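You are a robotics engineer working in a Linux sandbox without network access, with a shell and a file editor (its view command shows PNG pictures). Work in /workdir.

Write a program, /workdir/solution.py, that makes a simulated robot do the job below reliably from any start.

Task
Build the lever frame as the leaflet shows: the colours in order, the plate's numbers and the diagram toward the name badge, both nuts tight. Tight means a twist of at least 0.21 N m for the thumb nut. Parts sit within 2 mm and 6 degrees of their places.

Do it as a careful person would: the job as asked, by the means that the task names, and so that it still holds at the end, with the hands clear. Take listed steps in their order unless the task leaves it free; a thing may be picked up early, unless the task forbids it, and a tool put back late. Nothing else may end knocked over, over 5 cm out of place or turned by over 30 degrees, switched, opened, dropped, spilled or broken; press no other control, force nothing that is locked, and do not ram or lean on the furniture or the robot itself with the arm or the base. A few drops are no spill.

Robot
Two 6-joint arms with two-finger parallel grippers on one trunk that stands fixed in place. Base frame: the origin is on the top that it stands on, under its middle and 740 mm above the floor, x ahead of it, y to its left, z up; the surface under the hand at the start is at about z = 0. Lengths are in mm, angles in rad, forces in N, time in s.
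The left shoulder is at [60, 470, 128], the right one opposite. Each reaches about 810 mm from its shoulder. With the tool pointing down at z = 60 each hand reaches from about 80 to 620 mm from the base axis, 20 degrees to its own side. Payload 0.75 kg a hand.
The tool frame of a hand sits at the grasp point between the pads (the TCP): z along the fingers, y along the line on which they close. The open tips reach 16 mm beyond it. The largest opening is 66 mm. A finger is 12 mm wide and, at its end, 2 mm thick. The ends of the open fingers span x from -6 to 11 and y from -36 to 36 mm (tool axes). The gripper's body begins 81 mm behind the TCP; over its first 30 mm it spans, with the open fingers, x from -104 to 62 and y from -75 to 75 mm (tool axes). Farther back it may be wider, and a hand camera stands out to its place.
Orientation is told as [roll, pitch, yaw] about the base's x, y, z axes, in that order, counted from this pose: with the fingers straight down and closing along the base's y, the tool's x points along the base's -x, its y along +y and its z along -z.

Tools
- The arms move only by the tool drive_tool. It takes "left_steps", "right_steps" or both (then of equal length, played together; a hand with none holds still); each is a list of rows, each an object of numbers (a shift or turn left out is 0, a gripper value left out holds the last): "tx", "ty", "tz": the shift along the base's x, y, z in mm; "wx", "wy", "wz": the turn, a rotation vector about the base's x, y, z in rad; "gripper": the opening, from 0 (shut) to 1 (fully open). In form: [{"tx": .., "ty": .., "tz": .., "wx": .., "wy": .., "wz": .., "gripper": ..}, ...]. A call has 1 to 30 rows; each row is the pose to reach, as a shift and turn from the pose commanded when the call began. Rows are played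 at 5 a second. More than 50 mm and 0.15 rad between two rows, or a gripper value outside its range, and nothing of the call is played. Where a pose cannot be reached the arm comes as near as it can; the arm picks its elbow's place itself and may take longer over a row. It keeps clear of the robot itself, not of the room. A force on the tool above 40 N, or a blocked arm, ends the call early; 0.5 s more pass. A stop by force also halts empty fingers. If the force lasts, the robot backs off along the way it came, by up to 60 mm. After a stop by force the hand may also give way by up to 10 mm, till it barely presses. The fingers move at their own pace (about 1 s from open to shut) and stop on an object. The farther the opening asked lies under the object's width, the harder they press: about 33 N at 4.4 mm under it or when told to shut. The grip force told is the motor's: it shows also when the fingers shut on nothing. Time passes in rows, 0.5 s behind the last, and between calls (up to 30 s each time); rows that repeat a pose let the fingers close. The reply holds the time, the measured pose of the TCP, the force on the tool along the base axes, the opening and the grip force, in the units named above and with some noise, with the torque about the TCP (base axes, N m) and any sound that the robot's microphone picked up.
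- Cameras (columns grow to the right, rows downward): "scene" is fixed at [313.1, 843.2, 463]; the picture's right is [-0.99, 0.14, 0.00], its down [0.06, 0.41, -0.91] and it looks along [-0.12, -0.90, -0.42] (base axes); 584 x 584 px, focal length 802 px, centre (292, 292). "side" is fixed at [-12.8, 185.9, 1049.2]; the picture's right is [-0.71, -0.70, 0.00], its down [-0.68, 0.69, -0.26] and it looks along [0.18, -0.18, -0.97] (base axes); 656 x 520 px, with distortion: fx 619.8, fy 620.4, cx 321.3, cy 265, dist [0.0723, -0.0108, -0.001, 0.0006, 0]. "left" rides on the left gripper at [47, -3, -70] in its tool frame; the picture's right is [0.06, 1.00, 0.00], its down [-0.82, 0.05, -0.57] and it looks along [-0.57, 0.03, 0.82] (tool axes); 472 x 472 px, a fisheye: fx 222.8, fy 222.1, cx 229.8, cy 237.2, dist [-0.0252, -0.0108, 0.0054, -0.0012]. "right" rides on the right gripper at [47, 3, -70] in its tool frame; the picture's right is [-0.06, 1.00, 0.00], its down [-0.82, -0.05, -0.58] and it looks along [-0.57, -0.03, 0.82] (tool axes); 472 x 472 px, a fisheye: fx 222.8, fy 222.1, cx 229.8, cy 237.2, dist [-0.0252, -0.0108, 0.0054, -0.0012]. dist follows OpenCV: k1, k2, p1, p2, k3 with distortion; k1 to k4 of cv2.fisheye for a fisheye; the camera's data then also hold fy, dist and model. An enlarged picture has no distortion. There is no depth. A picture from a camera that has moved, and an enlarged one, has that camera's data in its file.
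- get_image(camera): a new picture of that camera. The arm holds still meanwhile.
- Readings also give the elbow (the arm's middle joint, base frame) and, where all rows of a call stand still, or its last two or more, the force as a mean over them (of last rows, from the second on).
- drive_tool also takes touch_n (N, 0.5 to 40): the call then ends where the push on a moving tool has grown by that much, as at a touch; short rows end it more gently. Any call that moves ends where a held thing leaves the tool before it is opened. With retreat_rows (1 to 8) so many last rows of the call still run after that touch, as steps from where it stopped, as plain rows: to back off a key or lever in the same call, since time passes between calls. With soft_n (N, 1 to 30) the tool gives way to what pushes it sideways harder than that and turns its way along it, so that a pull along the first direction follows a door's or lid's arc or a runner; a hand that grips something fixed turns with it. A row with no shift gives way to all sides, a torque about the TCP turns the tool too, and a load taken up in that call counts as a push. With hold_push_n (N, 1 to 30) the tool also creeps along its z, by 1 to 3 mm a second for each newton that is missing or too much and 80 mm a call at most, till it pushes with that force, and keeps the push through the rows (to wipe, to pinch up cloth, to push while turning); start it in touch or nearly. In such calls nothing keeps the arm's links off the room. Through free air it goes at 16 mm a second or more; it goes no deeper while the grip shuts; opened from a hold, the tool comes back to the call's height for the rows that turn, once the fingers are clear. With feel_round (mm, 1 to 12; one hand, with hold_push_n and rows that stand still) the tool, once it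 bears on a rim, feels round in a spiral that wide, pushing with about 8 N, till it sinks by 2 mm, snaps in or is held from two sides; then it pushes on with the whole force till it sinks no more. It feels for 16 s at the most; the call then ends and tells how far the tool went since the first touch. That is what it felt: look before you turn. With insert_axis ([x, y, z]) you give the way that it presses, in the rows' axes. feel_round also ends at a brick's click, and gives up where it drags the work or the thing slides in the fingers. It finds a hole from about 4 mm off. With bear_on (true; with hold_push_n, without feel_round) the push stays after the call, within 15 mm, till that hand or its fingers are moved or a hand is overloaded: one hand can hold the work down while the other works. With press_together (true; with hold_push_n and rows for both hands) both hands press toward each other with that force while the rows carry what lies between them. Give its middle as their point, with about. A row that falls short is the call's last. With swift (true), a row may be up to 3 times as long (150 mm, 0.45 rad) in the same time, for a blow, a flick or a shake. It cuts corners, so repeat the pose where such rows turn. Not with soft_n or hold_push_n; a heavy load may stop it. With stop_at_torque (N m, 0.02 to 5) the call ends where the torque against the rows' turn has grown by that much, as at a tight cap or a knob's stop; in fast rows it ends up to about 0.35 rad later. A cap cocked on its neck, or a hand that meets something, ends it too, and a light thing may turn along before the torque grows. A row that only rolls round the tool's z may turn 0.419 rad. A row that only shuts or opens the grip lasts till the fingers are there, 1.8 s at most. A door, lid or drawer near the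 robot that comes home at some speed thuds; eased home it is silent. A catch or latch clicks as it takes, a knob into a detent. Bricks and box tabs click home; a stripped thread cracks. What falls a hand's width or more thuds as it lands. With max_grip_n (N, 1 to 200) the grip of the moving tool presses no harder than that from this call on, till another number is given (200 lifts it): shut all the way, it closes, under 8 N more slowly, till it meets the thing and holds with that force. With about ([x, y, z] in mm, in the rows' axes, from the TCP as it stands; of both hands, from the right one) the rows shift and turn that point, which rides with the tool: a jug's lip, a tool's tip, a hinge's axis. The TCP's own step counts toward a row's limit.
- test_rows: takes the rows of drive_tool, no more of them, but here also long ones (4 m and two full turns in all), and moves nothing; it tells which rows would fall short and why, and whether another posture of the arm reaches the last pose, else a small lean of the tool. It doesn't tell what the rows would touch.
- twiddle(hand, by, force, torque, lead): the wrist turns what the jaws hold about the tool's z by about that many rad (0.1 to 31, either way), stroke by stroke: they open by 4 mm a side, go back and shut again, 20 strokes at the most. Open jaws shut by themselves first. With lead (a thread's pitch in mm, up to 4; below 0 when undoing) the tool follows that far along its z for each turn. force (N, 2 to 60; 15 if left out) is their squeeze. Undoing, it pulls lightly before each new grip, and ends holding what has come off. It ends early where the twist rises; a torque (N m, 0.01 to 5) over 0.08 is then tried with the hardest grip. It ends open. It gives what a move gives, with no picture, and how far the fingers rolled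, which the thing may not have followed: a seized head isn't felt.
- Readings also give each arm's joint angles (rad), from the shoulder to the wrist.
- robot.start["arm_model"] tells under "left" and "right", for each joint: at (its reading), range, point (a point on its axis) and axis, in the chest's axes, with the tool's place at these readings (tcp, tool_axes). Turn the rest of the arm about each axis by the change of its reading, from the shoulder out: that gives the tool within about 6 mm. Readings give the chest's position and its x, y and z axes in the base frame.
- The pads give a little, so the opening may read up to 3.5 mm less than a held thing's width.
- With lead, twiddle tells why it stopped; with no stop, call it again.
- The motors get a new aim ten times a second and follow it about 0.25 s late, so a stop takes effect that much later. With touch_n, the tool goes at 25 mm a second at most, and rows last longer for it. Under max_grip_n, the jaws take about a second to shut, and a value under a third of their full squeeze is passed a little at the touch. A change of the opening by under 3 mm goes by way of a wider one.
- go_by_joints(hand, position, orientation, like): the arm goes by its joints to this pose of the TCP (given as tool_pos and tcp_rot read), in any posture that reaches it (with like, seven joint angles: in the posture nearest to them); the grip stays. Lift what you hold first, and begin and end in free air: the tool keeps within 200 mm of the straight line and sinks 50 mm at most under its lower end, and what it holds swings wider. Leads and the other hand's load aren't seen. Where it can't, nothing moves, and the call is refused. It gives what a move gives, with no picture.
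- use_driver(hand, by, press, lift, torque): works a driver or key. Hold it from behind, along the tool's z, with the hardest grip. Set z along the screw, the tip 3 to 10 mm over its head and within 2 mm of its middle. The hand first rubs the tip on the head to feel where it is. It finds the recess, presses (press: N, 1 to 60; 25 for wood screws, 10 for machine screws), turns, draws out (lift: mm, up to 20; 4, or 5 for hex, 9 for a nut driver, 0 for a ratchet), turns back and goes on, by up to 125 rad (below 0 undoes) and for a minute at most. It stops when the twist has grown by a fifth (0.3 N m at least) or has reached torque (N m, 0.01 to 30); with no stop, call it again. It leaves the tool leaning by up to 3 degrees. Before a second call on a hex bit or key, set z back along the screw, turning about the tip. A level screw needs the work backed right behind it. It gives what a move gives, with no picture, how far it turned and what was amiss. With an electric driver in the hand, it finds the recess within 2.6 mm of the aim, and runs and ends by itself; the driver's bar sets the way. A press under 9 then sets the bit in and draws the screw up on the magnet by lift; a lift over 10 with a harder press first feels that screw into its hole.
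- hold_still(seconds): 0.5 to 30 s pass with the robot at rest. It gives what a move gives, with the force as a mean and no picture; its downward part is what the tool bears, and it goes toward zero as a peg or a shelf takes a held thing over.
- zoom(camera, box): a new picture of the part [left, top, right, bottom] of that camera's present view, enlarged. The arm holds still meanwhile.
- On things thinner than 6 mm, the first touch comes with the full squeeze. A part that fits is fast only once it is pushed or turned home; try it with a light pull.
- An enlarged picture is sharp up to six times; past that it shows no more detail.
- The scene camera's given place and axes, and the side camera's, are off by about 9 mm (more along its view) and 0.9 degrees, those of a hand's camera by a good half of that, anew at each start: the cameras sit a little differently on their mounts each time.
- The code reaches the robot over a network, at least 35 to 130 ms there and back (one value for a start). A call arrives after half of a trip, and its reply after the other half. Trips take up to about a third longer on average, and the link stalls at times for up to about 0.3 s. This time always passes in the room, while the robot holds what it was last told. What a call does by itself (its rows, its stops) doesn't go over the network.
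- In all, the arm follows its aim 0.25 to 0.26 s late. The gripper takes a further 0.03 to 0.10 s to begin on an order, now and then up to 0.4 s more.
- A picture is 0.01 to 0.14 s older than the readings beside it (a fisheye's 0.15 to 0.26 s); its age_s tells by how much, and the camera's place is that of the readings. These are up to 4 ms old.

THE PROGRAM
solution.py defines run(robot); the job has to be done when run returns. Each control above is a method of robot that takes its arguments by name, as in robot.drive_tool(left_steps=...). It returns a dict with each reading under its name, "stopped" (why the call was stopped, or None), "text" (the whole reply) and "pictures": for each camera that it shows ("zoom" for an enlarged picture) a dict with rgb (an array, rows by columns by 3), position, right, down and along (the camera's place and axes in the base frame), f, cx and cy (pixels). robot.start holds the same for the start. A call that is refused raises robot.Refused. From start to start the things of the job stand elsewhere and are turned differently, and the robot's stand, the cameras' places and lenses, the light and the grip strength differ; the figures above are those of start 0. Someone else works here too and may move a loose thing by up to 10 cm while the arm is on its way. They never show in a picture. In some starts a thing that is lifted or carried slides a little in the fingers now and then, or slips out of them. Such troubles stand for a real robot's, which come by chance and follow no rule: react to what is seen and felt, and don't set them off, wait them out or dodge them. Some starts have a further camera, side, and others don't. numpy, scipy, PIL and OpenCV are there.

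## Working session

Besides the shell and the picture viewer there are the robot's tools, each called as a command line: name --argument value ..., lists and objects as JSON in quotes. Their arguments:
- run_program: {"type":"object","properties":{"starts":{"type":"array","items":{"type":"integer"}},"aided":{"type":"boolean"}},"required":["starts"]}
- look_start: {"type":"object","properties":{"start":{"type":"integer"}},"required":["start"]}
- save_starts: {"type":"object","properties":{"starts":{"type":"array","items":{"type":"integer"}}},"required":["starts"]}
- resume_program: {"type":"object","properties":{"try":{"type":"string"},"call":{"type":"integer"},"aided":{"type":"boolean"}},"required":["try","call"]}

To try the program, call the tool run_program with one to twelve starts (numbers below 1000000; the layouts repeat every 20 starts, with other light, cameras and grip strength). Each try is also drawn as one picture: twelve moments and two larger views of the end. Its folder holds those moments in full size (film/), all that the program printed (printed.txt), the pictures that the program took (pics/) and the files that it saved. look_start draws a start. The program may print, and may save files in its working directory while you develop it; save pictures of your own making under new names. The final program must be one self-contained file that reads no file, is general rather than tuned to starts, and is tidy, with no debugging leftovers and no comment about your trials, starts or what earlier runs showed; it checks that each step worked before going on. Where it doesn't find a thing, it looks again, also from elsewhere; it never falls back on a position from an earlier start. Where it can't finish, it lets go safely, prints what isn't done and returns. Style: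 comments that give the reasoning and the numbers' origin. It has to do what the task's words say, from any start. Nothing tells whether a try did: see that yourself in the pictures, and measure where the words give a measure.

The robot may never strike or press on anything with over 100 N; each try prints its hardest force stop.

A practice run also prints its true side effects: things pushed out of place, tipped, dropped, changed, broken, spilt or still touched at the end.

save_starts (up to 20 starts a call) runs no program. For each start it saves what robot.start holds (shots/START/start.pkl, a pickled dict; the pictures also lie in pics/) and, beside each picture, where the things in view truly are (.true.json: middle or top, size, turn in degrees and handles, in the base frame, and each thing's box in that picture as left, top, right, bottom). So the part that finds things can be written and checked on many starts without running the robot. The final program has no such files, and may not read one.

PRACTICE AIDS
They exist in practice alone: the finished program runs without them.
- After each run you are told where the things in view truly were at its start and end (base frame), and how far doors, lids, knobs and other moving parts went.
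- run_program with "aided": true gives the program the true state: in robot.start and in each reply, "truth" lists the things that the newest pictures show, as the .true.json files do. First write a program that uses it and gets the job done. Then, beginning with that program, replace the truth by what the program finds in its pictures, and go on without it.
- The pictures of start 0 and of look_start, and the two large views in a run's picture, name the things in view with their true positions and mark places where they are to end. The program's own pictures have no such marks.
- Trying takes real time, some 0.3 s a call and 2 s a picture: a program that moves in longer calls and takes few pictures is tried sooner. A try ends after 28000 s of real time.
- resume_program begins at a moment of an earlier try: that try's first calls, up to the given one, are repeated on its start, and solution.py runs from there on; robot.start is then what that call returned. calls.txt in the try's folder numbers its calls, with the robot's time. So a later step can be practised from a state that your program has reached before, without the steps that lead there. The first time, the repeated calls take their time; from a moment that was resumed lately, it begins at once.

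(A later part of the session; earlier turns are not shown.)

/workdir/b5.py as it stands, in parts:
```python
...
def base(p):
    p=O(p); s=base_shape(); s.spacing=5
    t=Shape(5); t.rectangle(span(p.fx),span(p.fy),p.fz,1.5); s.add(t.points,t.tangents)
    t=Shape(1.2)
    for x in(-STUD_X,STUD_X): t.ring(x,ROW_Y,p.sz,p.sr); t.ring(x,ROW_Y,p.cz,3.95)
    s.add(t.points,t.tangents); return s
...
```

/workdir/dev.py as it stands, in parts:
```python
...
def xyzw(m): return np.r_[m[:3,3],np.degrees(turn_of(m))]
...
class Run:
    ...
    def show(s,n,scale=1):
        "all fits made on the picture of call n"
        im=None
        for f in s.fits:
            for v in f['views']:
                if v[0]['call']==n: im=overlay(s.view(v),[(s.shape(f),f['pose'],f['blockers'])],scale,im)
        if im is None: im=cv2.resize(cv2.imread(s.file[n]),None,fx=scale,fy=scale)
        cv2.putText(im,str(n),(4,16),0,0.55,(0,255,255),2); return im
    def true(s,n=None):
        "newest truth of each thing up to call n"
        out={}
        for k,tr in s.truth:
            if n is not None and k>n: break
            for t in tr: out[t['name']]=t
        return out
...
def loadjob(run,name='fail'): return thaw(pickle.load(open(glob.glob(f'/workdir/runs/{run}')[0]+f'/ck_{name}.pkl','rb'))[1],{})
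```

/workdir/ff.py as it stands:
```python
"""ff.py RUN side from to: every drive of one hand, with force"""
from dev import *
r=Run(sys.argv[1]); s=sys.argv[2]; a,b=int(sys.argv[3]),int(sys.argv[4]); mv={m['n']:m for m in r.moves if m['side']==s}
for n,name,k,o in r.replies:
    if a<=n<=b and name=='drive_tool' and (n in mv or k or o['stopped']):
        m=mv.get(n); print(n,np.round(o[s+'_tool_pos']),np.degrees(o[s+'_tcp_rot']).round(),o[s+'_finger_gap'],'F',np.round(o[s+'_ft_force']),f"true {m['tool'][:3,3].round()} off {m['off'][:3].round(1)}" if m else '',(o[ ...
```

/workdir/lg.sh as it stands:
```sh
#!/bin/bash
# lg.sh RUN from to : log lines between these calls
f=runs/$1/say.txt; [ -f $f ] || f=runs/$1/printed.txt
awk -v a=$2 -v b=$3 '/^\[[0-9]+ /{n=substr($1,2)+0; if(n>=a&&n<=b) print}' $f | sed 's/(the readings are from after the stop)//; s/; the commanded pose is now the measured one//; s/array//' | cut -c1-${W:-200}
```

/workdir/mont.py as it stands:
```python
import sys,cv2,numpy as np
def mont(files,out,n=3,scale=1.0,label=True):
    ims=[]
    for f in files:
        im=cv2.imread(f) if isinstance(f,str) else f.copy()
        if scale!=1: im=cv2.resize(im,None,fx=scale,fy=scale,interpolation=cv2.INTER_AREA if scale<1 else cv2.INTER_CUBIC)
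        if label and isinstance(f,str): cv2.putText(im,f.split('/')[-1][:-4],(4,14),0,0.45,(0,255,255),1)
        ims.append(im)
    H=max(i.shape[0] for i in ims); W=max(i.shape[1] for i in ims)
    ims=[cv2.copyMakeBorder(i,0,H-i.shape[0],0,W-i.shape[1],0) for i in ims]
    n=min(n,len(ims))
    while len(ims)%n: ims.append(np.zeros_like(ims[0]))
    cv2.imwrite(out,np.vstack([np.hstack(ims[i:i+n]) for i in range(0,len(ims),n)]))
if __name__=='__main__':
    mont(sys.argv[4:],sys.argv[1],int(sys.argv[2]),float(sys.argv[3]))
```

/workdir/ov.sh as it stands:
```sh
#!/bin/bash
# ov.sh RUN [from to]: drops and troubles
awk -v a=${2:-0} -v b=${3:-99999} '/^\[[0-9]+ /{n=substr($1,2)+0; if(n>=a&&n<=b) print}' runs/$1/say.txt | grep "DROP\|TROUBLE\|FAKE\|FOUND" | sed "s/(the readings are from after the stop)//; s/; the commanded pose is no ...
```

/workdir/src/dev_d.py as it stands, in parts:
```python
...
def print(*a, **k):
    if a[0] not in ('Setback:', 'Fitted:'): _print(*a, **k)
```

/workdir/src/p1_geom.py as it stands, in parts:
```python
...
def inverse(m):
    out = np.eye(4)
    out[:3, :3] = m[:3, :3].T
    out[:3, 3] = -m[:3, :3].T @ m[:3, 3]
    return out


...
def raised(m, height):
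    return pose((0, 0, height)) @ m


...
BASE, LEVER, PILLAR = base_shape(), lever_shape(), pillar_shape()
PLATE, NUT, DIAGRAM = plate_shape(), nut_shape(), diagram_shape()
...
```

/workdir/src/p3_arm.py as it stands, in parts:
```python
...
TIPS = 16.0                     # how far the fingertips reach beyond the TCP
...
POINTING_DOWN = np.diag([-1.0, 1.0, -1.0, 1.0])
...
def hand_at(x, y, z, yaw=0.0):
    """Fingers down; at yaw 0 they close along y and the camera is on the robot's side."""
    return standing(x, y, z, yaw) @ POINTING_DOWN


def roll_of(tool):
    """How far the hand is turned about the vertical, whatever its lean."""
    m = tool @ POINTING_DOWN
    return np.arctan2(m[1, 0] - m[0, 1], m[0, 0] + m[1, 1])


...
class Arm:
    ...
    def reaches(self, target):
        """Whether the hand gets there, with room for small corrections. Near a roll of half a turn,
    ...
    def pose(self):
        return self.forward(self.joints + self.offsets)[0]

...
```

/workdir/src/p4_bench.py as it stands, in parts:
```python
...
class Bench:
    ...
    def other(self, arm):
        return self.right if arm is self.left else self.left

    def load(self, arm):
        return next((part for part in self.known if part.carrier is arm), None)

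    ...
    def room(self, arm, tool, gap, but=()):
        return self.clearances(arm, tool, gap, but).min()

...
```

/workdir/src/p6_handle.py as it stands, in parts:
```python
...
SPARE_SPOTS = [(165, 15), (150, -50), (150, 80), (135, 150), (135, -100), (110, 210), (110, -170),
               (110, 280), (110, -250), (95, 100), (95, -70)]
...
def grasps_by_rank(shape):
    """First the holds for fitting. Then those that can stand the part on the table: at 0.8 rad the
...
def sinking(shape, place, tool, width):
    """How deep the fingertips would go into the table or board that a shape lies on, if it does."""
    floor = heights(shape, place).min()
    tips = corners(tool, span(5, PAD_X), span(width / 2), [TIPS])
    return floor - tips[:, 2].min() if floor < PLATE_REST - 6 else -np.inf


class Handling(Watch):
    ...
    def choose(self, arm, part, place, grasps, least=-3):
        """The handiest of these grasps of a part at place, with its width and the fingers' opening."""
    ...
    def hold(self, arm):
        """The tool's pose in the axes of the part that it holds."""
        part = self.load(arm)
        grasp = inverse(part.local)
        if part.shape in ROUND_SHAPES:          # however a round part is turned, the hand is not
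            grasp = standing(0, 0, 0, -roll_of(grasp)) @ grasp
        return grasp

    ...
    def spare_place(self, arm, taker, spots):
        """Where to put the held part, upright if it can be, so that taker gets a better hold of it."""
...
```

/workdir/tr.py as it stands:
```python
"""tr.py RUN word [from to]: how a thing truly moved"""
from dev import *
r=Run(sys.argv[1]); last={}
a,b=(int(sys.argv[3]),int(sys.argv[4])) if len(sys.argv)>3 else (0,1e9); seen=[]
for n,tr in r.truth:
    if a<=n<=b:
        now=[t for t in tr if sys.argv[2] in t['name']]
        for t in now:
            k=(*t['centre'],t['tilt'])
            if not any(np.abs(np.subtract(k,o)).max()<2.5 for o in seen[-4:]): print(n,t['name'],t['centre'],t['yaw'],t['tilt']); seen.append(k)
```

```bash
cd /workdir && cat > ta.py <<'E'
from dev import *
r=Run('034_start31')
print(r.true(340).keys())
for k,t in r.true(340).items():
    if 'pillar' in k or 'board' in k or 'base' in k or 'tray' in k: print(k,t.get('centre'),t.get('size'),t.get('yaw'),t.get('tilt'))
ims=[r.show(n) for n in (319,321,323,325,337,338) if n in r.file]
print([n for n in r.file if 315<n<350])
mont(ims,'v/a.png',3,1)
E
python3 ta.py
```

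```text
dict_keys(['lever frame base', 'yellow signal lever', 'red signal lever', 'blue signal lever', 'black signal lever', 'brown signal lever', 'white signal lever', 'slotted plate', 'spacer pillar', 'track diagram', 'thumb nut', 'lever frame leaflet', 'fittings board', 'lever board', 'green t-shirt'])
lever frame base [300.0, 46.0, 36.0] [290.0, 120.0, 72.0] -89.0 0
spacer pillar [245.0, -122.0, 8.0] [18.0, 18.0, 34.0] -91.0 90
fittings board [294.0, -284.0, 10.0] [300.0, 230.0, 20.0] -91.0 0
lever board [280.0, 330.0, 7.0] [180.0, 170.0, 13.0] -90.0 0
[338, 335, 334, 333, 332, 331, 330, 329, 326, 324, 322, 320, 318, 317, 316]
```

```bash
cd /workdir && cat > ta.py <<'E'
from dev import *
r=Run('034_start31')
ims=[r.show(n) for n in (320,322,324,326,338,329)]
mont(ims,'v/a.png',3,1)
E
python3 ta.py
```

```text
(no output)
```

View /workdir/v/a.png

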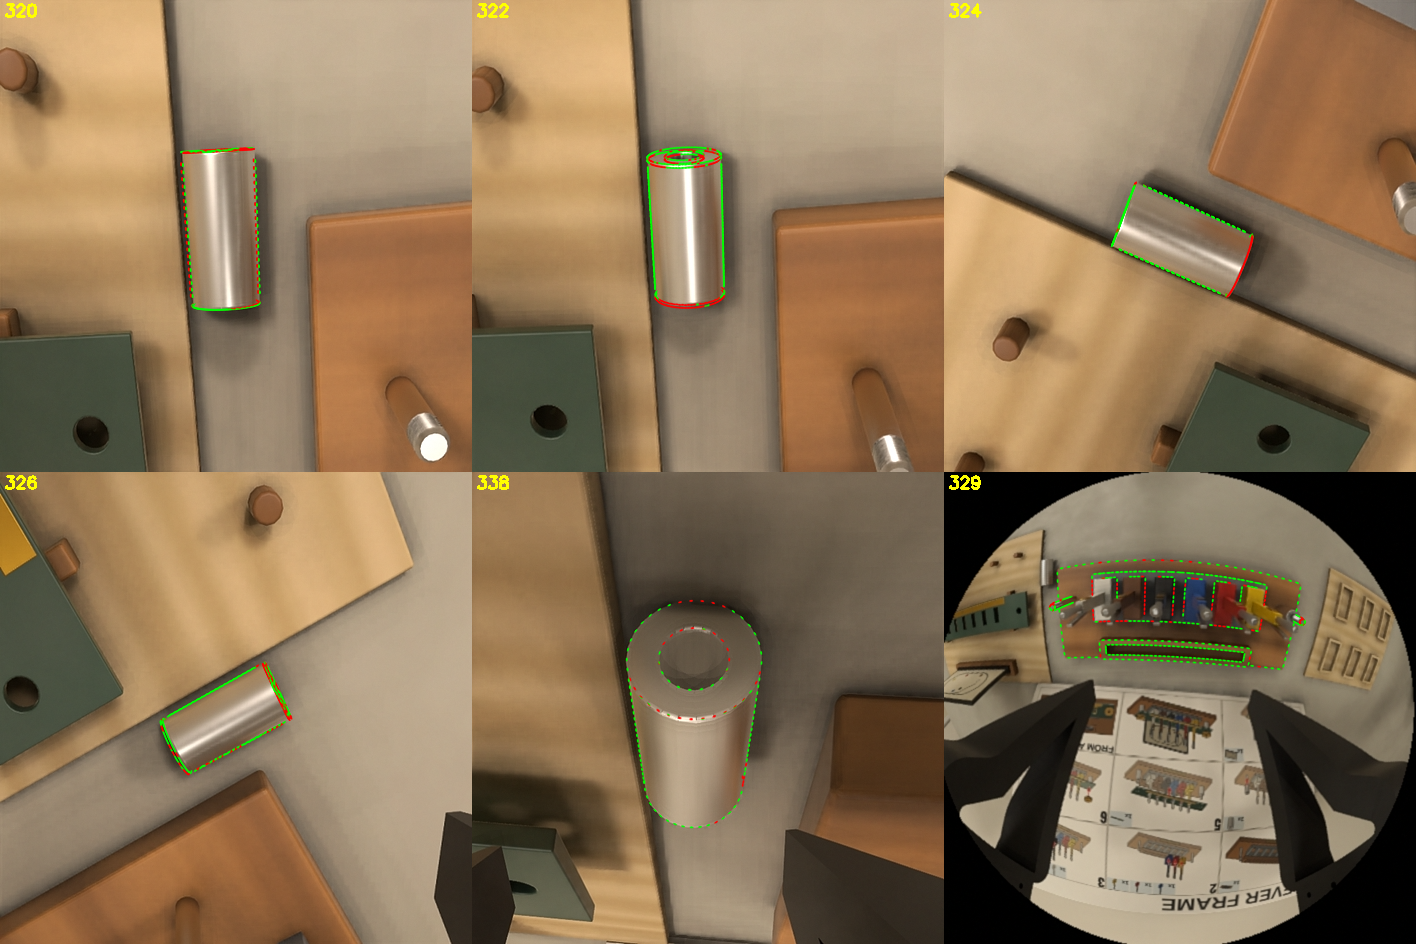

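```bash
cd /workdir && cat > ta.py <<'E'
from dev import *
import re
F=[]
for d in sorted(glob.glob('runs/0[12]*')+glob.glob('runs/030*')):
    try: log=pickle.load(open(d+'/log.pkl','rb'))
    except Exception: continue
    if 'replies' not in log: continue
    rep=[x for x in log['replies'] if 'left_tool_pos' in x[3]]
    if d.startswith('runs/030'):
        mv={m['n']:m for m in log['moves']}
        for n,name,k,o in rep:
            if n in mv and not mv[n]['k'].get('touching') : F.append(np.linalg.norm(o[mv[n]['side']+'_ft_force']))
    for i,(n,name,k,o) in enumerate(rep):
        if o.get('stopped') and 'left the tool' in o['stopped']:
            s='left' if '(left' in o['stopped'] else 'right'
            p=rep[i-1][3]
            print(d[5:],n,s,'gap',p[s+'_finger_gap'],'from',np.round(p[s+'_tool_pos']),'to',np.round(o[s+'_tool_pos']),o['stopped'][11:18], round(o['time']-p['time'],1))
print(np.percentile(F,[50,90,99,99.9,100]),len(F))
E
python3 ta.py
```

```text
023_start17 405 right gap 27.9 from [267. -44.  84.] to [268. -45.  87.] row 1 ( 1.3
024_start18 290 right gap 10.8 from [ 209. -322.   58.] to [ 210. -320.   58.] row 1 ( 1.4
028_start31 105 left gap 4.8 from [325. 277. 132.] to [201. 121. 164.] row 10  5.5
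029_start32 322 right gap 49.4 from [280. -16. 140.] to [264. -10. 229.] row 8 ( 2.1
029_start34 64 left gap 4.8 from [312. 345. 132.] to [293. 291. 247.] row 9 ( 4.2
029_start36 337 left gap 18.0 from [170.  16.  50.] to [170.  16.  54.] row 1 ( 2.3
029_start39 63 left gap 4.9 from [314. 337. 139.] to [291. 254. 251.] row 10  3.9
029_start39 272 left gap 10.1 from [116. 284. 172.] to [130. 279. 176.] row 11  4.0
029_start41 84 left gap 4.7 from [221. 384. 135.] to [223. 350. 251.] row 8 ( 5.3
030_start31 117 left gap 5.0 from [325. 276. 133.] to [283.  56. 150.] row 16  6.5
030_start34 209 left gap 15.6 from [167.  15.  66.] to [186. 148. 116.] row 11  3.3
030_start40 173 left gap 5.0 from [244. 258. 132.] to [188. 101. 230.] row 8 ( 5.7
030_start40 307 right gap 49.4 from [ 287. -340.   32.] to [ 288. -340.   48.] row 3 ( 2.1
030_start44 663 right gap 0.1 from [ 376. -299.  152.] to [ 376. -299.  152.] row 1 ( 0.8
030_start46 227 right gap 0.0 from [146. -51.  68.] to [146. -51.  68.] row 1 ( 0.8
030_start49 265 right gap 49.5 from [230.   2. 178.] to [259.  -8. 170.] row 5 ( 2.6
[ 2.83  5.77  8.04 14.53 16.74] 3144
```

```bash
cd /workdir && for s in 30 32; do echo == $s; ./ov.sh 034_start$s | grep -n "plate" | tail -14; done
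```

```text
== 30
18:[330 449s] TROUBLE the plate lies where no hand can get at it (thought, ([195, 73, 12, 19, -20, -93.]), true, [([200, 73, 14], -94, 22)]
19:[349 476s] FOUND plate [195.3 72.3 12.6 19.4 -19.5 -93.3]
20:[358 483s] TROUBLE the plate lies where no hand can get at it (thought, ([195, 72, 13, 19, -20, -93.]), true, [([200, 73, 14], -94, 22)]
21:[377 510s] FOUND plate [195.3 72.5 12.5 19.6 -19.8 -93.3]
22:[386 518s] TROUBLE the plate lies where no hand can get at it (thought, ([195, 72, 13, 20, -20, -93.]), true, [([200, 73, 14], -94, 22)]
23:[405 543s] FOUND plate [195.2 72.7 12.5 19.7 -19.8 -93.2]
24:[414 550s] TROUBLE the plate lies where no hand can get at it (thought, ([195, 73, 12, 20, -20, -93.]), true, [([200, 73, 14], -94, 22)]
25:[433 574s] FOUND plate [195.3 72.6 12.5 19. -19. -93.4]
26:[442 582s] TROUBLE the plate lies where no hand can get at it (thought, ([195, 73, 13, 19, -19, -93.]), true, [([200, 73, 14], -94, 22)]
27:[461 609s] FOUND plate [195.3 72.6 12.1 19.1 -19.1 -93.3]
28:[470 616s] TROUBLE the plate lies where no hand can get at it (thought, ([195, 73, 12, 19, -19, -93.]), true, [([200, 73, 14], -94, 22)]
29:[489 646s] FOUND plate [195.2 72.7 12.3 19.7 -19.8 -93.3]
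30:[498 653s] TROUBLE the plate lies where no hand can get at it (thought, ([195, 73, 12, 20, -20, -93.]), true, [([200, 73, 14], -94, 22)]
34:[553 745s] FOUND plate [195.3 72.7 12.2 18.3 -18.3 -93.4]
== 32
28:[574 861s] TROUBLE the plate is 50 mm wide, but the fingers closed to 0 mm (thought, ([229, 15, 11, 20, -16, -74.]), true, [([222, 19, 13], -76, 24)]
29:[598 902s] FOUND plate [228.4 18.6 10.7 20.9 -16.5 -74.9]
31:[677 1012s] FOUND plate [228.5 18.4 10.9 20.9 -16.3 -74.9]
32:[706 1061s] FOUND plate [228.5 18.7 10.6 21. -16.6 -74.9]
33:[735 1109s] FOUND plate [228.4 18.6 10.9 21.5 -16.9 -74.9]
34:[765 1157s] FOUND plate [228.4 18.5 10.8 21.1 -16.6 -75. ]
35:[796 1206s] FOUND plate [228.5 18.5 10.8 21.4 -16.8 -74.9]
36:[825 1251s] FOUND plate [228.6 18.5 11. 21.4 -16.8 -74.8]
37:[854 1300s] FOUND plate [228.5 18.5 10.9 21.5 -16.9 -74.9]
38:[883 1347s] FOUND plate [228.4 18.4 10.4 21.3 -16.7 -74.9]
39:[898 1371s] TROUBLE the right hand gets no good hold of the plate (thought, ([228, 18, 10, 21, -17, -75.]), true, [([221, 19, 13], -76, 24)]
40:[922 1406s] FOUND plate [228.3 18.6 10.6 21.2 -16.8 -75. ]
42:[998 1511s] FOUND plate [228.4 18.5 11. 21.8 -17.1 -74.8]
43:[1027 1561s] FOUND plate [228.4 18.7 10.8 21.4 -17. -74.8]
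```

```bash
cd /workdir && cat > ta.py <<'E'
from dev import *
ims=[]
for s,n0 in (('30',349),('32',598)):
    r=Run('034_start'+s)
    ns=sorted(n for n in r.file if n0-8<n<=n0)[-3:]
    ims+=[r.show(n) for n in ns]
mont(ims,'v/a.png',3,1)
E
python3 ta.py; ./ov.sh 034_start32 | grep -n "plate\|DROP" | head -20
```

```text
8:[44 52s] FOUND plate [ 289.8 -287.3 18.  0.  0. -93.4]
13:[63 77s] DROP yellow lever [258. 127. 54. -1. -3. -77.]
19:[395 576s] DROP plate [231. 42. 163. -0. 1. -79.]
21:[418 612s] FOUND plate [229.1 14.7 11. 20.6 -16.6 -74. ]
22:[458 673s] FOUND plate [229.2 14.6 11.4 20.3 -16.3 -74.1]
23:[467 689s] DROP diagram [ 104. -255. 28. 2. -1. 175.]
26:[531 786s] FOUND plate [229.2 14.6 11.1 20.6 -16.4 -74. ]
27:[562 838s] FOUND plate [229.2 14.5 11.1 19.8 -15.7 -74.2]
28:[574 861s] TROUBLE the plate is 50 mm wide, but the fingers closed to 0 mm (thought, ([229, 15, 11, 20, -16, -74.]), true, [([222, 19, 13], -76, 24)]
29:[598 902s] FOUND plate [228.4 18.6 10.7 20.9 -16.5 -74.9]
31:[677 1012s] FOUND plate [228.5 18.4 10.9 20.9 -16.3 -74.9]
32:[706 1061s] FOUND plate [228.5 18.7 10.6 21. -16.6 -74.9]
33:[735 1109s] FOUND plate [228.4 18.6 10.9 21.5 -16.9 -74.9]
34:[765 1157s] FOUND plate [228.4 18.5 10.8 21.1 -16.6 -75. ]
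35:[796 1206s] FOUND plate [228.5 18.5 10.8 21.4 -16.8 -74.9]
36:[825 1251s] FOUND plate [228.6 18.5 11. 21.4 -16.8 -74.8]
37:[854 1300s] FOUND plate [228.5 18.5 10.9 21.5 -16.9 -74.9]
38:[883 1347s] FOUND plate [228.4 18.4 10.4 21.3 -16.7 -74.9]
39:[898 1371s] TROUBLE the right hand gets no good hold of the plate (thought, ([228, 18, 10, 21, -17, -75.]), true, [([221, 19, 13], -76, 24)]
40:[922 1406s] FOUND plate [228.3 18.6 10.6 21.2 -16.8 -75. ]
```

View /workdir/v/a.png

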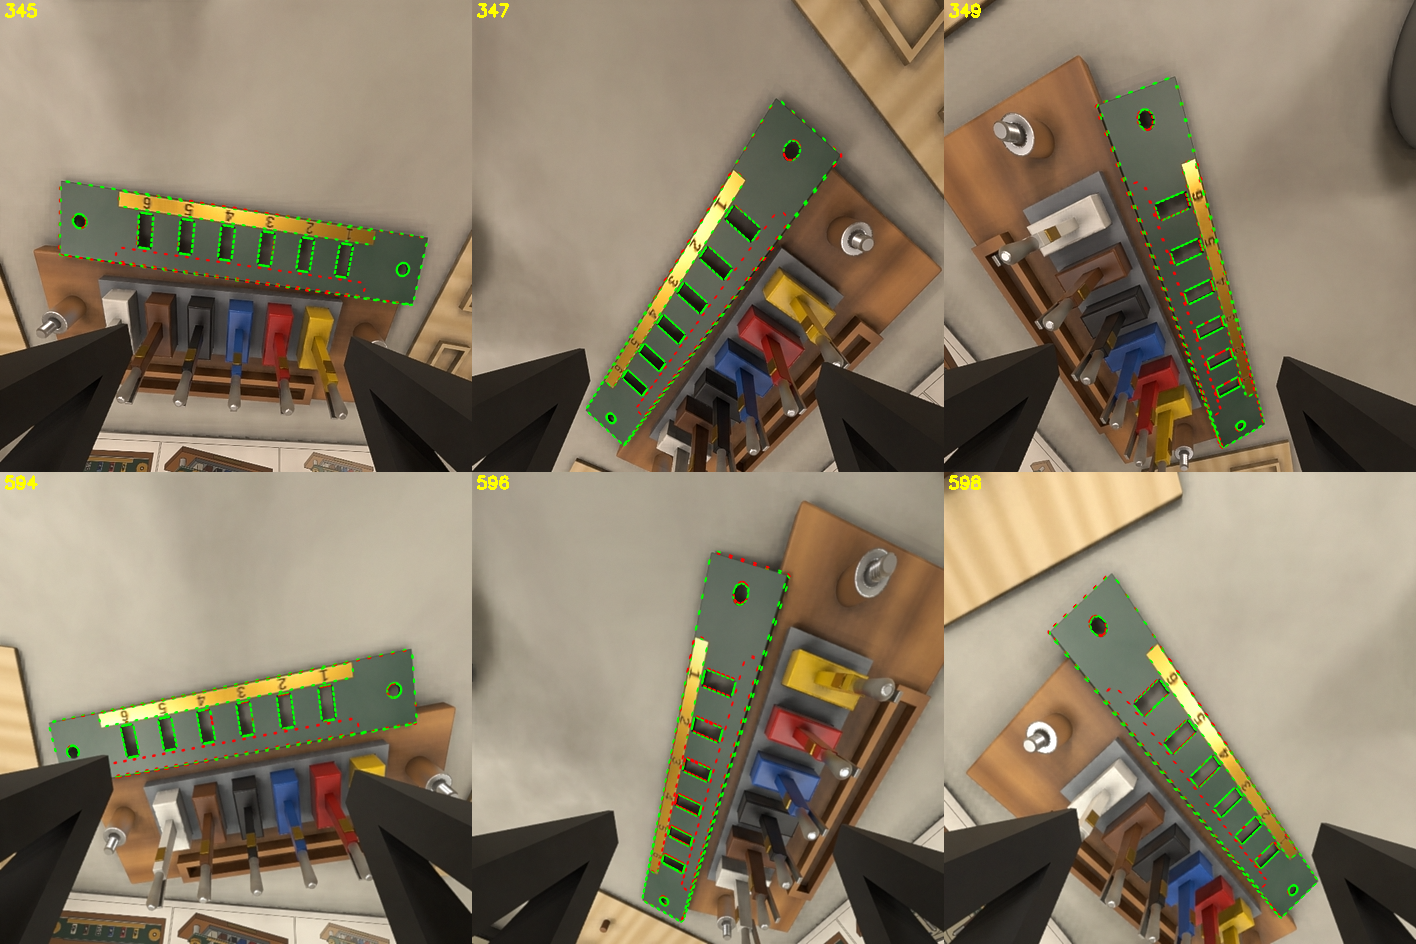

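```bash
cd /workdir && ls runs/034_start30/ck_* runs/034_start32/ck_* | head -30; cat > ta.py <<'E'
from dev import *
class R:
    def test_rows(s,**k): return {'text':''}
for run,ck in (('034_start30','trouble357'),('034_start32','trouble897')):
    j=loadjob(run,ck)
    for a in j.arms: a.robot=R()
    p=j.plate
    if p not in j.known: j.known.append(p)
    print(run,xyzw(p.pose),xyzw(inverse(j.base.pose)@p.pose))
    for arm in j.arms:
        for x in (55,0,-55,110,-110):
          for yaw in (0,np.pi):
            tool=p.pose@hand_at(x,0,TIPS-6,yaw)
            tool=raised(tool,max(0,sinking(PLATE,p.pose,tool,50)))
            print(arm.side,x,round(yaw),round(tool[2,1],2),round(roll_of(tool),2),[round(j.room(arm,tool,g,(p,j.other(arm))),1) for g in (66,60)],arm.reaches(tool),arm.reaches(raised(tool,50)))
E
python3 ta.py
```

```text
runs/034_start30/ck_trouble299.pkl
runs/034_start30/ck_trouble329.pkl
runs/034_start30/ck_trouble357.pkl
runs/034_start30/ck_trouble385.pkl
runs/034_start30/ck_trouble413.pkl
runs/034_start30/ck_trouble441.pkl
runs/034_start30/ck_trouble469.pkl
runs/034_start30/ck_trouble497.pkl
runs/034_start30/ck_trouble510.pkl
runs/034_start32/ck_fail.pkl
runs/034_start32/ck_trouble395.pkl
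runs/034_start32/ck_trouble467.pkl
runs/034_start32/ck_trouble573.pkl
runs/034_start32/ck_trouble622.pkl
runs/034_start32/ck_trouble63.pkl
runs/034_start32/ck_trouble897.pkl
runs/034_start32/ck_trouble945.pkl
034_start30 [195.33  72.35  12.59  19.4  -19.53 -93.3 ] [-15.5  -74.91  12.48  24.51   0.4   -2.6 ]
left 55 0 0.41 -1.66 [np.float64(-3.7), np.float64(-1.0)] True True
left 55 3 -0.41 1.49 [np.float64(-2.8), np.float64(-0.6)] False False
left 0 0 0.41 -1.66 [np.float64(-2.3), np.float64(-2.8)] True True
left 0 3 -0.41 1.49 [np.float64(-2.7), np.float64(-2.7)] False False
left -55 0 0.41 -1.66 [np.float64(-2.2), np.float64(-2.7)] True True
left -55 3 -0.41 1.49 [np.float64(-5.2), np.float64(-4.8)] False False
left 110 0 0.41 -1.66 [np.float64(-1.4), np.float64(1.4)] True True
left 110 3 -0.41 1.49 [np.float64(-0.7), np.float64(1.7)] False False
left -110 0 0.41 -1.66 [np.float64(5.2), np.float64(4.0)] True True
left -110 3 -0.41 1.49 [np.float64(5.2), np.float64(4.0)] False False
right 55 0 0.41 -1.66 [np.float64(-3.7), np.float64(-1.0)] False False
right 55 3 -0.41 1.49 [np.float64(-2.8), np.float64(-0.6)] True True
right 0 0 0.41 -1.66 [np.float64(-2.3), np.float64(-2.8)] False False
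right 0 3 -0.41 1.49 [np.float64(-2.7), np.float64(-2.7)] True True
right -55 0 0.41 -1.66 [np.float64(-2.2), np.float64(-2.7)] False False
right -55 3 -0.41 1.49 [np.float64(-5.2), np.float64(-4.8)] False False
right 110 0 0.41 -1.66 [np.float64(-1.4), np.float64(1.4)] False False
right 110 3 -0.41 1.49 [np.float64(-0.7), np.float64(1.7)] True True
right -110 0 0.41 -1.66 [np.float64(5.2), np.float64(4.0)] False False
right -110 3 -0.41 1.49 [np.float64(5.2), np.float64(4.0)] False False
034_start32 [228.4   18.41  10.42  21.31 -16.65 -74.89] [ 21.27 -76.9   10.73  25.1    0.04  -0.09]
left 55 0 0.42 -1.33 [np.float64(-2.2), np.float64(-0.8)] True True
left 55 3 -0.42 1.81 [np.float64(-2.2), np.float64(-0.8)] False False
left 0 0 0.42 -1.33 [np.float64(-2.1), np.float64(-0.9)] True True
left 0 3 -0.42 1.81 [np.float64(-3.6), np.float64(-0.9)] False False
left -55 0 0.42 -1.33 [np.float64(-3.7), np.float64(-1.0)] True True
left -55 3 -0.42 1.81 [np.float64(-2.0), np.float64(-1.0)] False False
left 110 0 0.42 -1.33 [np.float64(5.9), np.float64(4.7)] True False
left 110 3 -0.42 1.81 [np.float64(5.9), np.float64(4.7)] False False
left -110 0 0.42 -1.33 [np.float64(-2.3), np.float64(-1.0)] True True
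left -110 3 -0.42 1.81 [np.float64(-3.3), np.float64(-1.0)] False False
right 55 0 0.42 -1.33 [np.float64(-2.2), np.float64(-0.8)] False False
right 55 3 -0.42 1.81 [np.float64(-2.2), np.float64(-0.8)] True True
right 0 0 0.42 -1.33 [np.float64(-2.1), np.float64(-0.9)] False False
right 0 3 -0.42 1.81 [np.float64(-3.6), np.float64(-0.9)] True True
right -55 0 0.42 -1.33 [np.float64(-3.7), np.float64(-1.0)] False True
right -55 3 -0.42 1.81 [np.float64(-2.0), np.float64(-1.0)] True True
right 110 0 0.42 -1.33 [np.float64(5.9), np.float64(4.7)] False True
right 110 3 -0.42 1.81 [np.float64(5.9), np.float64(4.7)] True True
right -110 0 0.42 -1.33 [np.float64(-2.3), np.float64(-1.0)] True True
right -110 3 -0.42 1.81 [np.float64(-3.3), np.float64(-1.0)] True True
```

```bash
cd /workdir && W=150 ./lg.sh 034_start32 562 575; python3 ff.py 034_start32 right 562 575;python3 ff.py 034_start32 left 562 575;  python3 tr.py 034_start32 plate 395 700; W=150 ./lg.sh 034_start32 598 680 | grep -v "way\|STANDS\|examine"
```

```text
[562 838s]   examine 0.86 741 [229. 14. 11. 20. -16. -74.] 24
[562 838s]   examine 0.78 585 [229. 14. 11. -16. -20. 103.] 23
[562 838s]   examine 0.86 737 [229. 14. 11. 20. -15. -74.] 23
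[562 838s]   examine 0.78 575 [229. 14. 11. -16. -21. 103.] 23
[562 838s] FOUND plate [229.2 14.5 11.1 19.8 -15.7 -74.2]
[562 838s]  way 15 1
[563 843s]  way 15 2
[565 850s] check plate 0.88 [-0.4 -0.1 0.1 0. 0.3 0.3]
[573 860s] gap 0.0 [-3.7 -8.7 -6.8 1.1 -1.2 -0.7]
[574 861s] checkpoint trouble573
[574 861s] TROUBLE the plate is 50 mm wide, but the fingers closed to 0 mm ('thought', ([229., 15., 11., 20., -16., -74.]), 'true', [([222.0, 19.0, 13
564 [237. -51.  70.] [-21.   0. 101.] 60.4 F [-0. -4.  1.] true [238. -44.  70.] off [-0.9 -4.3  1.2] 
566 [238. -47.  34.] [-22.  -0. 101.] 60.4 F [0. 1. 0.] true [239. -39.  34.] off [-0.5 -0.1  3.3] 
567 [238. -47.  33.] [-21.  -0. 101.] 59.8 F [-4. -6.  7.] true [239. -40.  33.] off [-0.9 -0.2  1.9] 
568 [238. -47.  33.] [-21.  -0. 100.] 59.7 F [-4. -7.  8.] true [239. -39.  33.] off [-0.8 -0.   2. ] 
569 [238. -46.  33.] [-21.  -1. 100.] 59.7 F [ -6. -10.   9.] true [239. -39.  33.] off [-0.8  0.1  2. ] 
570 [238. -46.  32.] [-22.  -1. 100.] 59.7 F [-6. -8. 12.] true [239. -39.  33.] off [-0.8  0.6  1.8] 
571 [238. -46.  32.] [-22.  -0. 100.] 59.8 F [-4. -6. 15.] true [239. -39.  32.] off [-0.7  0.3  1.4] 
572 [238. -46.  32.] [-22.  -0. 100.] 59.8 F [ -7. -11.  23.] true [239. -39.  32.] off [-0.8  0.3  7.2] 
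573 [243. -42.  34.] [-23.  -1. 102.] 0.0 F [-1. -2. 23.]  
563 [279. 317. 218.] [ 0.  2. -2.] 65.6 F [ 2. -2.  1.] true [288. 312. 220.] off [-2.3  2.5 -5.1] 
564 [278. 317. 218.] [ 0.  2. -2.] 65.6 F [ 2. -2.  0.]  
573 [277. 318. 218.] [ 0.  2. -2.] 65.6 F [ 1. -1. -0.]  
395 slotted plate [222.0, 15.0, 13.0] -75.0 23
573 slotted plate [222.0, 19.0, 13.0] -76.0 24
[598 902s] FOUND plate [228.4 18.6 10.7 20.9 -16.5 -74.9]
[600 907s]  base 0.85 298 [-0.4 0.6 0.1 0. -0. 0. ]
[606 907s] STEP set_plate plate
[609 915s] check diagram 0.83 [ 0.8 11.5 -1.3 0.9 -0.3 0.2]
[614 922s] gap 4.0 [-0.8 -0.6 0.4 -0.1 0.1 0.1]
[618 925s] sight diagram 0.84 [ 2.2 -0.6 -1.8 0.2 -0.7 -0.3] 4.0
[623 932s] checkpoint trouble622
[623 932s] TROUBLE the right arm: stopped in row 4 (right hand): the force on the tool passed its limit at 40 N  ('thought', ([228., 19., 11., 21., -1
[629 942s]  base 0.87 319 [ 0.5 -0.4 -0.1 0. -0. -0. ]
[635 942s] STEP set_plate plate
[638 951s] sight diagram 0.79 [-0.4 -0.2 -0.1 -0.1 0.4 0.1] 3.9
[646 961s] check diagram 0.92 [ 2. -0. 0.5 -0.2 0. 0.1]
[653 969s] gap 4.0 [-0.4 0.3 0.4 -0.2 -0.2 0.1]
[657 977s] sight diagram 0.92 [-0.6 -0.9 0.3 -0.4 0.2 -0.1] 4.0
[665 989s]  spot plate 1 0.84 227 -> 0.92 0.91 232 [229. 19. 10. 22. -17. -75.]
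[666 989s]  spot plate 1 0.65 164 -> 0.65 0.53 159 [222. 48. 12. 21. -20. -74.]
[667 989s]  spot plate 1 0.81 84 -> 0.61 0.18 57 [ 232. 17. 9. -109. 86. -34.]
[668 989s]  spot plate 1 0.61 153 -> 0.54 0.38 126 [236. -10. 10. 29. -13. -76.]
[669 989s]  spot plate 1 0.74 76 -> 0.51 0.21 47 [ 225. 40. 17. -110. 83. -42.]
[677 1012s] FOUND plate [228.5 18.4 10.9 20.9 -16.3 -74.9]
[680 1020s] check diagram 0.92 [ 1. 1.9 0.8 -0.3 -0. -0.4]
```

```bash
cd /workdir && ./ov.sh 034_start34 | grep -n "white" | head -30; ls runs/034_start34/ck_*
```

```text
6:[36 49s] FOUND white lever [232.3 272.6 6. 0. 0. -80.5]
19:[268 374s] DROP white lever [210. 44. 121. 2. -5. -82.]
21:[295 414s] FOUND white lever [158.3 70.1 22.1 73.4 -62.9 -62.9]
22:[333 475s] FOUND white lever [149.7 98.7 23.1 91.3 -0.7 0.1]
23:[364 532s] FOUND white lever [148.4 95.8 24.7 92.3 -0.1 0.8]
24:[394 584s] FOUND white lever [148.2 97.9 22.5 91.4 -0.1 0.8]
25:[426 640s] FOUND white lever [148.9 97.7 24.5 92. -0.3 0.4]
26:[456 694s] FOUND white lever [149.5 96.9 24.7 91.9 -0.4 0.2]
27:[487 749s] FOUND white lever [148.8 97.3 24.3 92.2 -0.4 0.4]
28:[516 803s] FOUND white lever [149.4 96.6 25.3 91.9 -0.1 0.3]
29:[547 858s] FOUND white lever [149.1 97. 24.7 91.9 -0.2 0.4]
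31:[582 918s] FOUND white lever [149.3 80.2 24.5 92.1 -0. 0.8]
32:[623 980s] FOUND white lever [149.6 97. 23.6 90.4 -0.2 0.3]
33:[655 1036s] FOUND white lever [149.4 97.7 25.5 92.2 -0.1 0.5]
34:[688 1092s] FOUND white lever [149.6 97.8 22.3 90.6 -0.5 0.1]
35:[720 1145s] FOUND white lever [149.6 98. 25.5 92.3 -0.5 -0.1]
36:[753 1201s] FOUND white lever [150. 96.7 25. 92.4 -0.2 0.3]
37:[782 1254s] FOUND white lever [148.4 96.6 23.1 90.7 -0.1 0.5]
38:[814 1311s] FOUND white lever [150.2 97.4 23.1 90.4 -0.2 0.5]
39:[844 1364s] FOUND white lever [147.5 97.3 21.3 89.8 -0.3 0.3]
40:[856 1385s] TROUBLE the left hand gets no good hold of the white lever (thought, ([148, 96, 55, 90, 0, 0.]), true, [([144, 37, 40], 0, 90), ([145, 38, 54], 0, 90), ([145, 37, 
runs/034_start34/ck_fail.pkl
runs/034_start34/ck_trouble169.pkl
runs/034_start34/ck_trouble268.pkl
runs/034_start34/ck_trouble558.pkl
runs/034_start34/ck_trouble83.pkl
runs/034_start34/ck_trouble855.pkl
runs/034_start34/ck_trouble920.pkl
runs/034_start34/ck_trouble964.pkl
```

```bash
cd /workdir && W=150 ./lg.sh 034_start34 333 345;  python3 ff.py 034_start34 left 333 350; python3 ff.py 034_start34 right 333 350; cat > ta.py <<'E'
from dev import *
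class R:
    def test_rows(s,**k): return {'text':''}
j=loadjob('034_start34','trouble855')
for a in j.arms: a.robot=R()
p=j.levers[5]
print(p.carrier and p.carrier.side, xyzw(p.pose), xyzw(j.base.pose))
print('hold',xyzw(j.hold(p.carrier)), xyzw(p.carrier.pose@POINTING_DOWN))
pl=j.spare_place(p.carrier,j.left,SPARE_SPOTS); print(xyzw(pl))
p.carrier=None
for dz in (0,2):
  for tilt in (0,1.5):
    place=raised(pl,dz)@pose(turn=(np.radians(tilt),0,0))
    for arm in j.arms:
      for rank,g in enumerate(grasps_by_rank(LEVER)):
        c=j.choose(arm,p,place,g)
        if c: print(dz,tilt,arm.side,rank,xyzw(place@c[0]@POINTING_DOWN),c[1:],j.room(arm,place@c[0],c[2],(p,j.other(arm))))
E
python3 ta.py
```

```text
[333 475s]   examine 0.81 381 [150. 99. 23. 91. -1. 0.] 91
[333 475s]   examine 0.76 305 [ 150. 98. 23. 1. 131. -123.] 93
[333 475s]   examine 0.81 384 [150. 99. 23. 91. -1. 0.] 91
[333 475s]   examine 0.76 311 [ 150. 99. 22. 1. 129. -125.] 92
[333 475s] FOUND white lever [149.7 98.7 23.1 91.3 -0.7 0.1]
[333 475s]  way 15 1
[335 484s] check white lever 0.84 [ 0.3 -1. -0.3 0.4 0. 0.1]
[340 492s] gap 4.9 [-0.7 -0.1 -1.2 0.1 -0.2 -0.3]
[342 494s]  way 15 1
[344 496s] sight white lever 0.72 [ 0.2 -0.7 0.7 -1.3 0.1 0.1] 4.9
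334 [147.  44.  76.] [  2.   2. -91.] 27.9 F [ 1. -3. -0.] true [147.  43.  80.] off [-2.   3.5  1.2] 
336 [148.  45.  32.] [  2.   3. -92.] 27.9 F [ 0. -0.  1.] true [149.  44.  36.] off [-0.9  4.3  0.4] 
337 [148.  43.  30.] [  2.   3. -92.] 27.9 F [-1.  4. -0.] true [149.  43.  35.] off [-0.7  2.5 -0.7] 
338 [149.  41.  31.] [  2.   2. -92.] 27.9 F [-0.  3.  1.] true [149.  41.  36.] off [-0.3  0.4 -1.1] 
339 [149.  40.  27.] [  2.   2. -92.] 27.9 F [0. 2. 1.] true [150.  40.  31.] off [ 0.3 -0.5  2. ] 
340 [149.  40.  26.] [  3.   3. -91.] 4.9 F [0. 4. 0.]  
341 [149.  38.  43.] [  3.   2. -91.] 4.9 F [ 0. -0. -2.] true [149.  38.  47.] off [-0.1 -1.7  0.3] 
342 [150.  39.  59.] [  3.   2. -91.] 4.9 F [-0.  0. -2.] true [150.  38.  63.] off [ 0.9 -1.2  0.3] 
343 [151.  39.  62.] [  2.   1. -91.] 4.9 F [ 1. -4. -2.] true [151.  38.  67.] off [ 1.   0.6 -0.4] 
345 [148.  41.  31.] [  2.   2. -91.] 4.9 F [-1. -1.  1.] true [149.  40.  35.] off [-1.   2.1 -1.2] 
346 [149.  39.  32.] [  2.   2. -91.] 4.9 F [-1.  4.  0.] true [149.  39.  36.] off [-0.2  0.3 -0.6] 
347 [148.  38.  28.] [  2.   2. -91.] 4.9 F [-0.  3.  1.] true [149.  38.  32.] off [-0.7 -0.6  2.1] 
348 [148.  38.  28.] [  2.   2. -91.] 21.0 F [-1.  1.  0.]  
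349 [147.  39.  80.] [  2.   2. -91.] 21.0 F [ 0. -0. -4.] true [147.  38.  84.] off [-1.6  1.  -0.2] 
350 [193.  94. 203.] [ 2. -3. -0.] 65.4 F [ 1. -1. -1.] true [191.  93. 207.] off [ 1.4 -2.9  1.6] 
334 [ 292. -315.  221.] [-1. -1.  2.] 65.7 F [0. 1. 0.]  
340 [ 292. -315.  221.] [-1. -1.  2.] 65.7 F [-0.  0. -0.]  
348 [ 292. -315.  221.] [-1. -1.  2.] 65.7 F [0. 1. 0.]  
350 [ 292. -315.  221.] [-1. -1.  2.] 65.7 F [-0.  0. -0.]  
left [148.18  96.22  54.56  90.39   0.18   0.1 ] [288.73  58.18   0.37   0.06   0.01 -82.45]
hold [  0.01   0.09  62.07  96.37  96.02 -46.88] [148.38  34.15  54.24  29.88  30.25 -86.3 ]
[135. 150.   0.   0.   0. -30.]
0 0 left 0 [135.85 151.47  97.     0.     0.    60.  ] (6, 28) 34.601385312305524
0 0 left 1 [138.14 145.88  65.58   1.5    5.6  -29.97] (11, 33) 13.653314061557069
0 0 right 1 [133.85 148.01  66.6   10.5  -18.18  59.36] (6, 28) 25.482971736888306
0 1.5 left 0 [134.58 149.27  97.01   0.79  -1.36  60.  ] (6, 28) 34.601385312305524
0 1.5 left 1 [137.28 144.39  65.5    2.96   5.21 -29.9 ] (11, 33) 14.018940944439228
0 1.5 right 1 [132.98 146.5   66.52  11.28 -19.54  59.26] (6, 28) 19.215414424436364
2 0 left 0 [135.85 151.47  99.     0.     0.    60.  ] (6, 28) 34.60138531230555
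2 0 left 1 [138.14 145.88  67.58   1.5    5.6  -29.97] (11, 33) 14.932192504298257
2 0 right 1 [133.85 148.01  68.6   10.5  -18.18  59.36] (6, 28) 25.482971736888306
2 1.5 left 0 [134.58 149.27  99.01   0.79  -1.36  60.  ] (6, 28) 34.601385312305524
2 1.5 left 1 [137.28 144.39  67.5    2.96   5.21 -29.9 ] (11, 33) 15.345070898053727
2 1.5 right 1 [132.98 146.5   68.52  11.28 -19.54  59.26] (6, 28) 19.215414424436364
```

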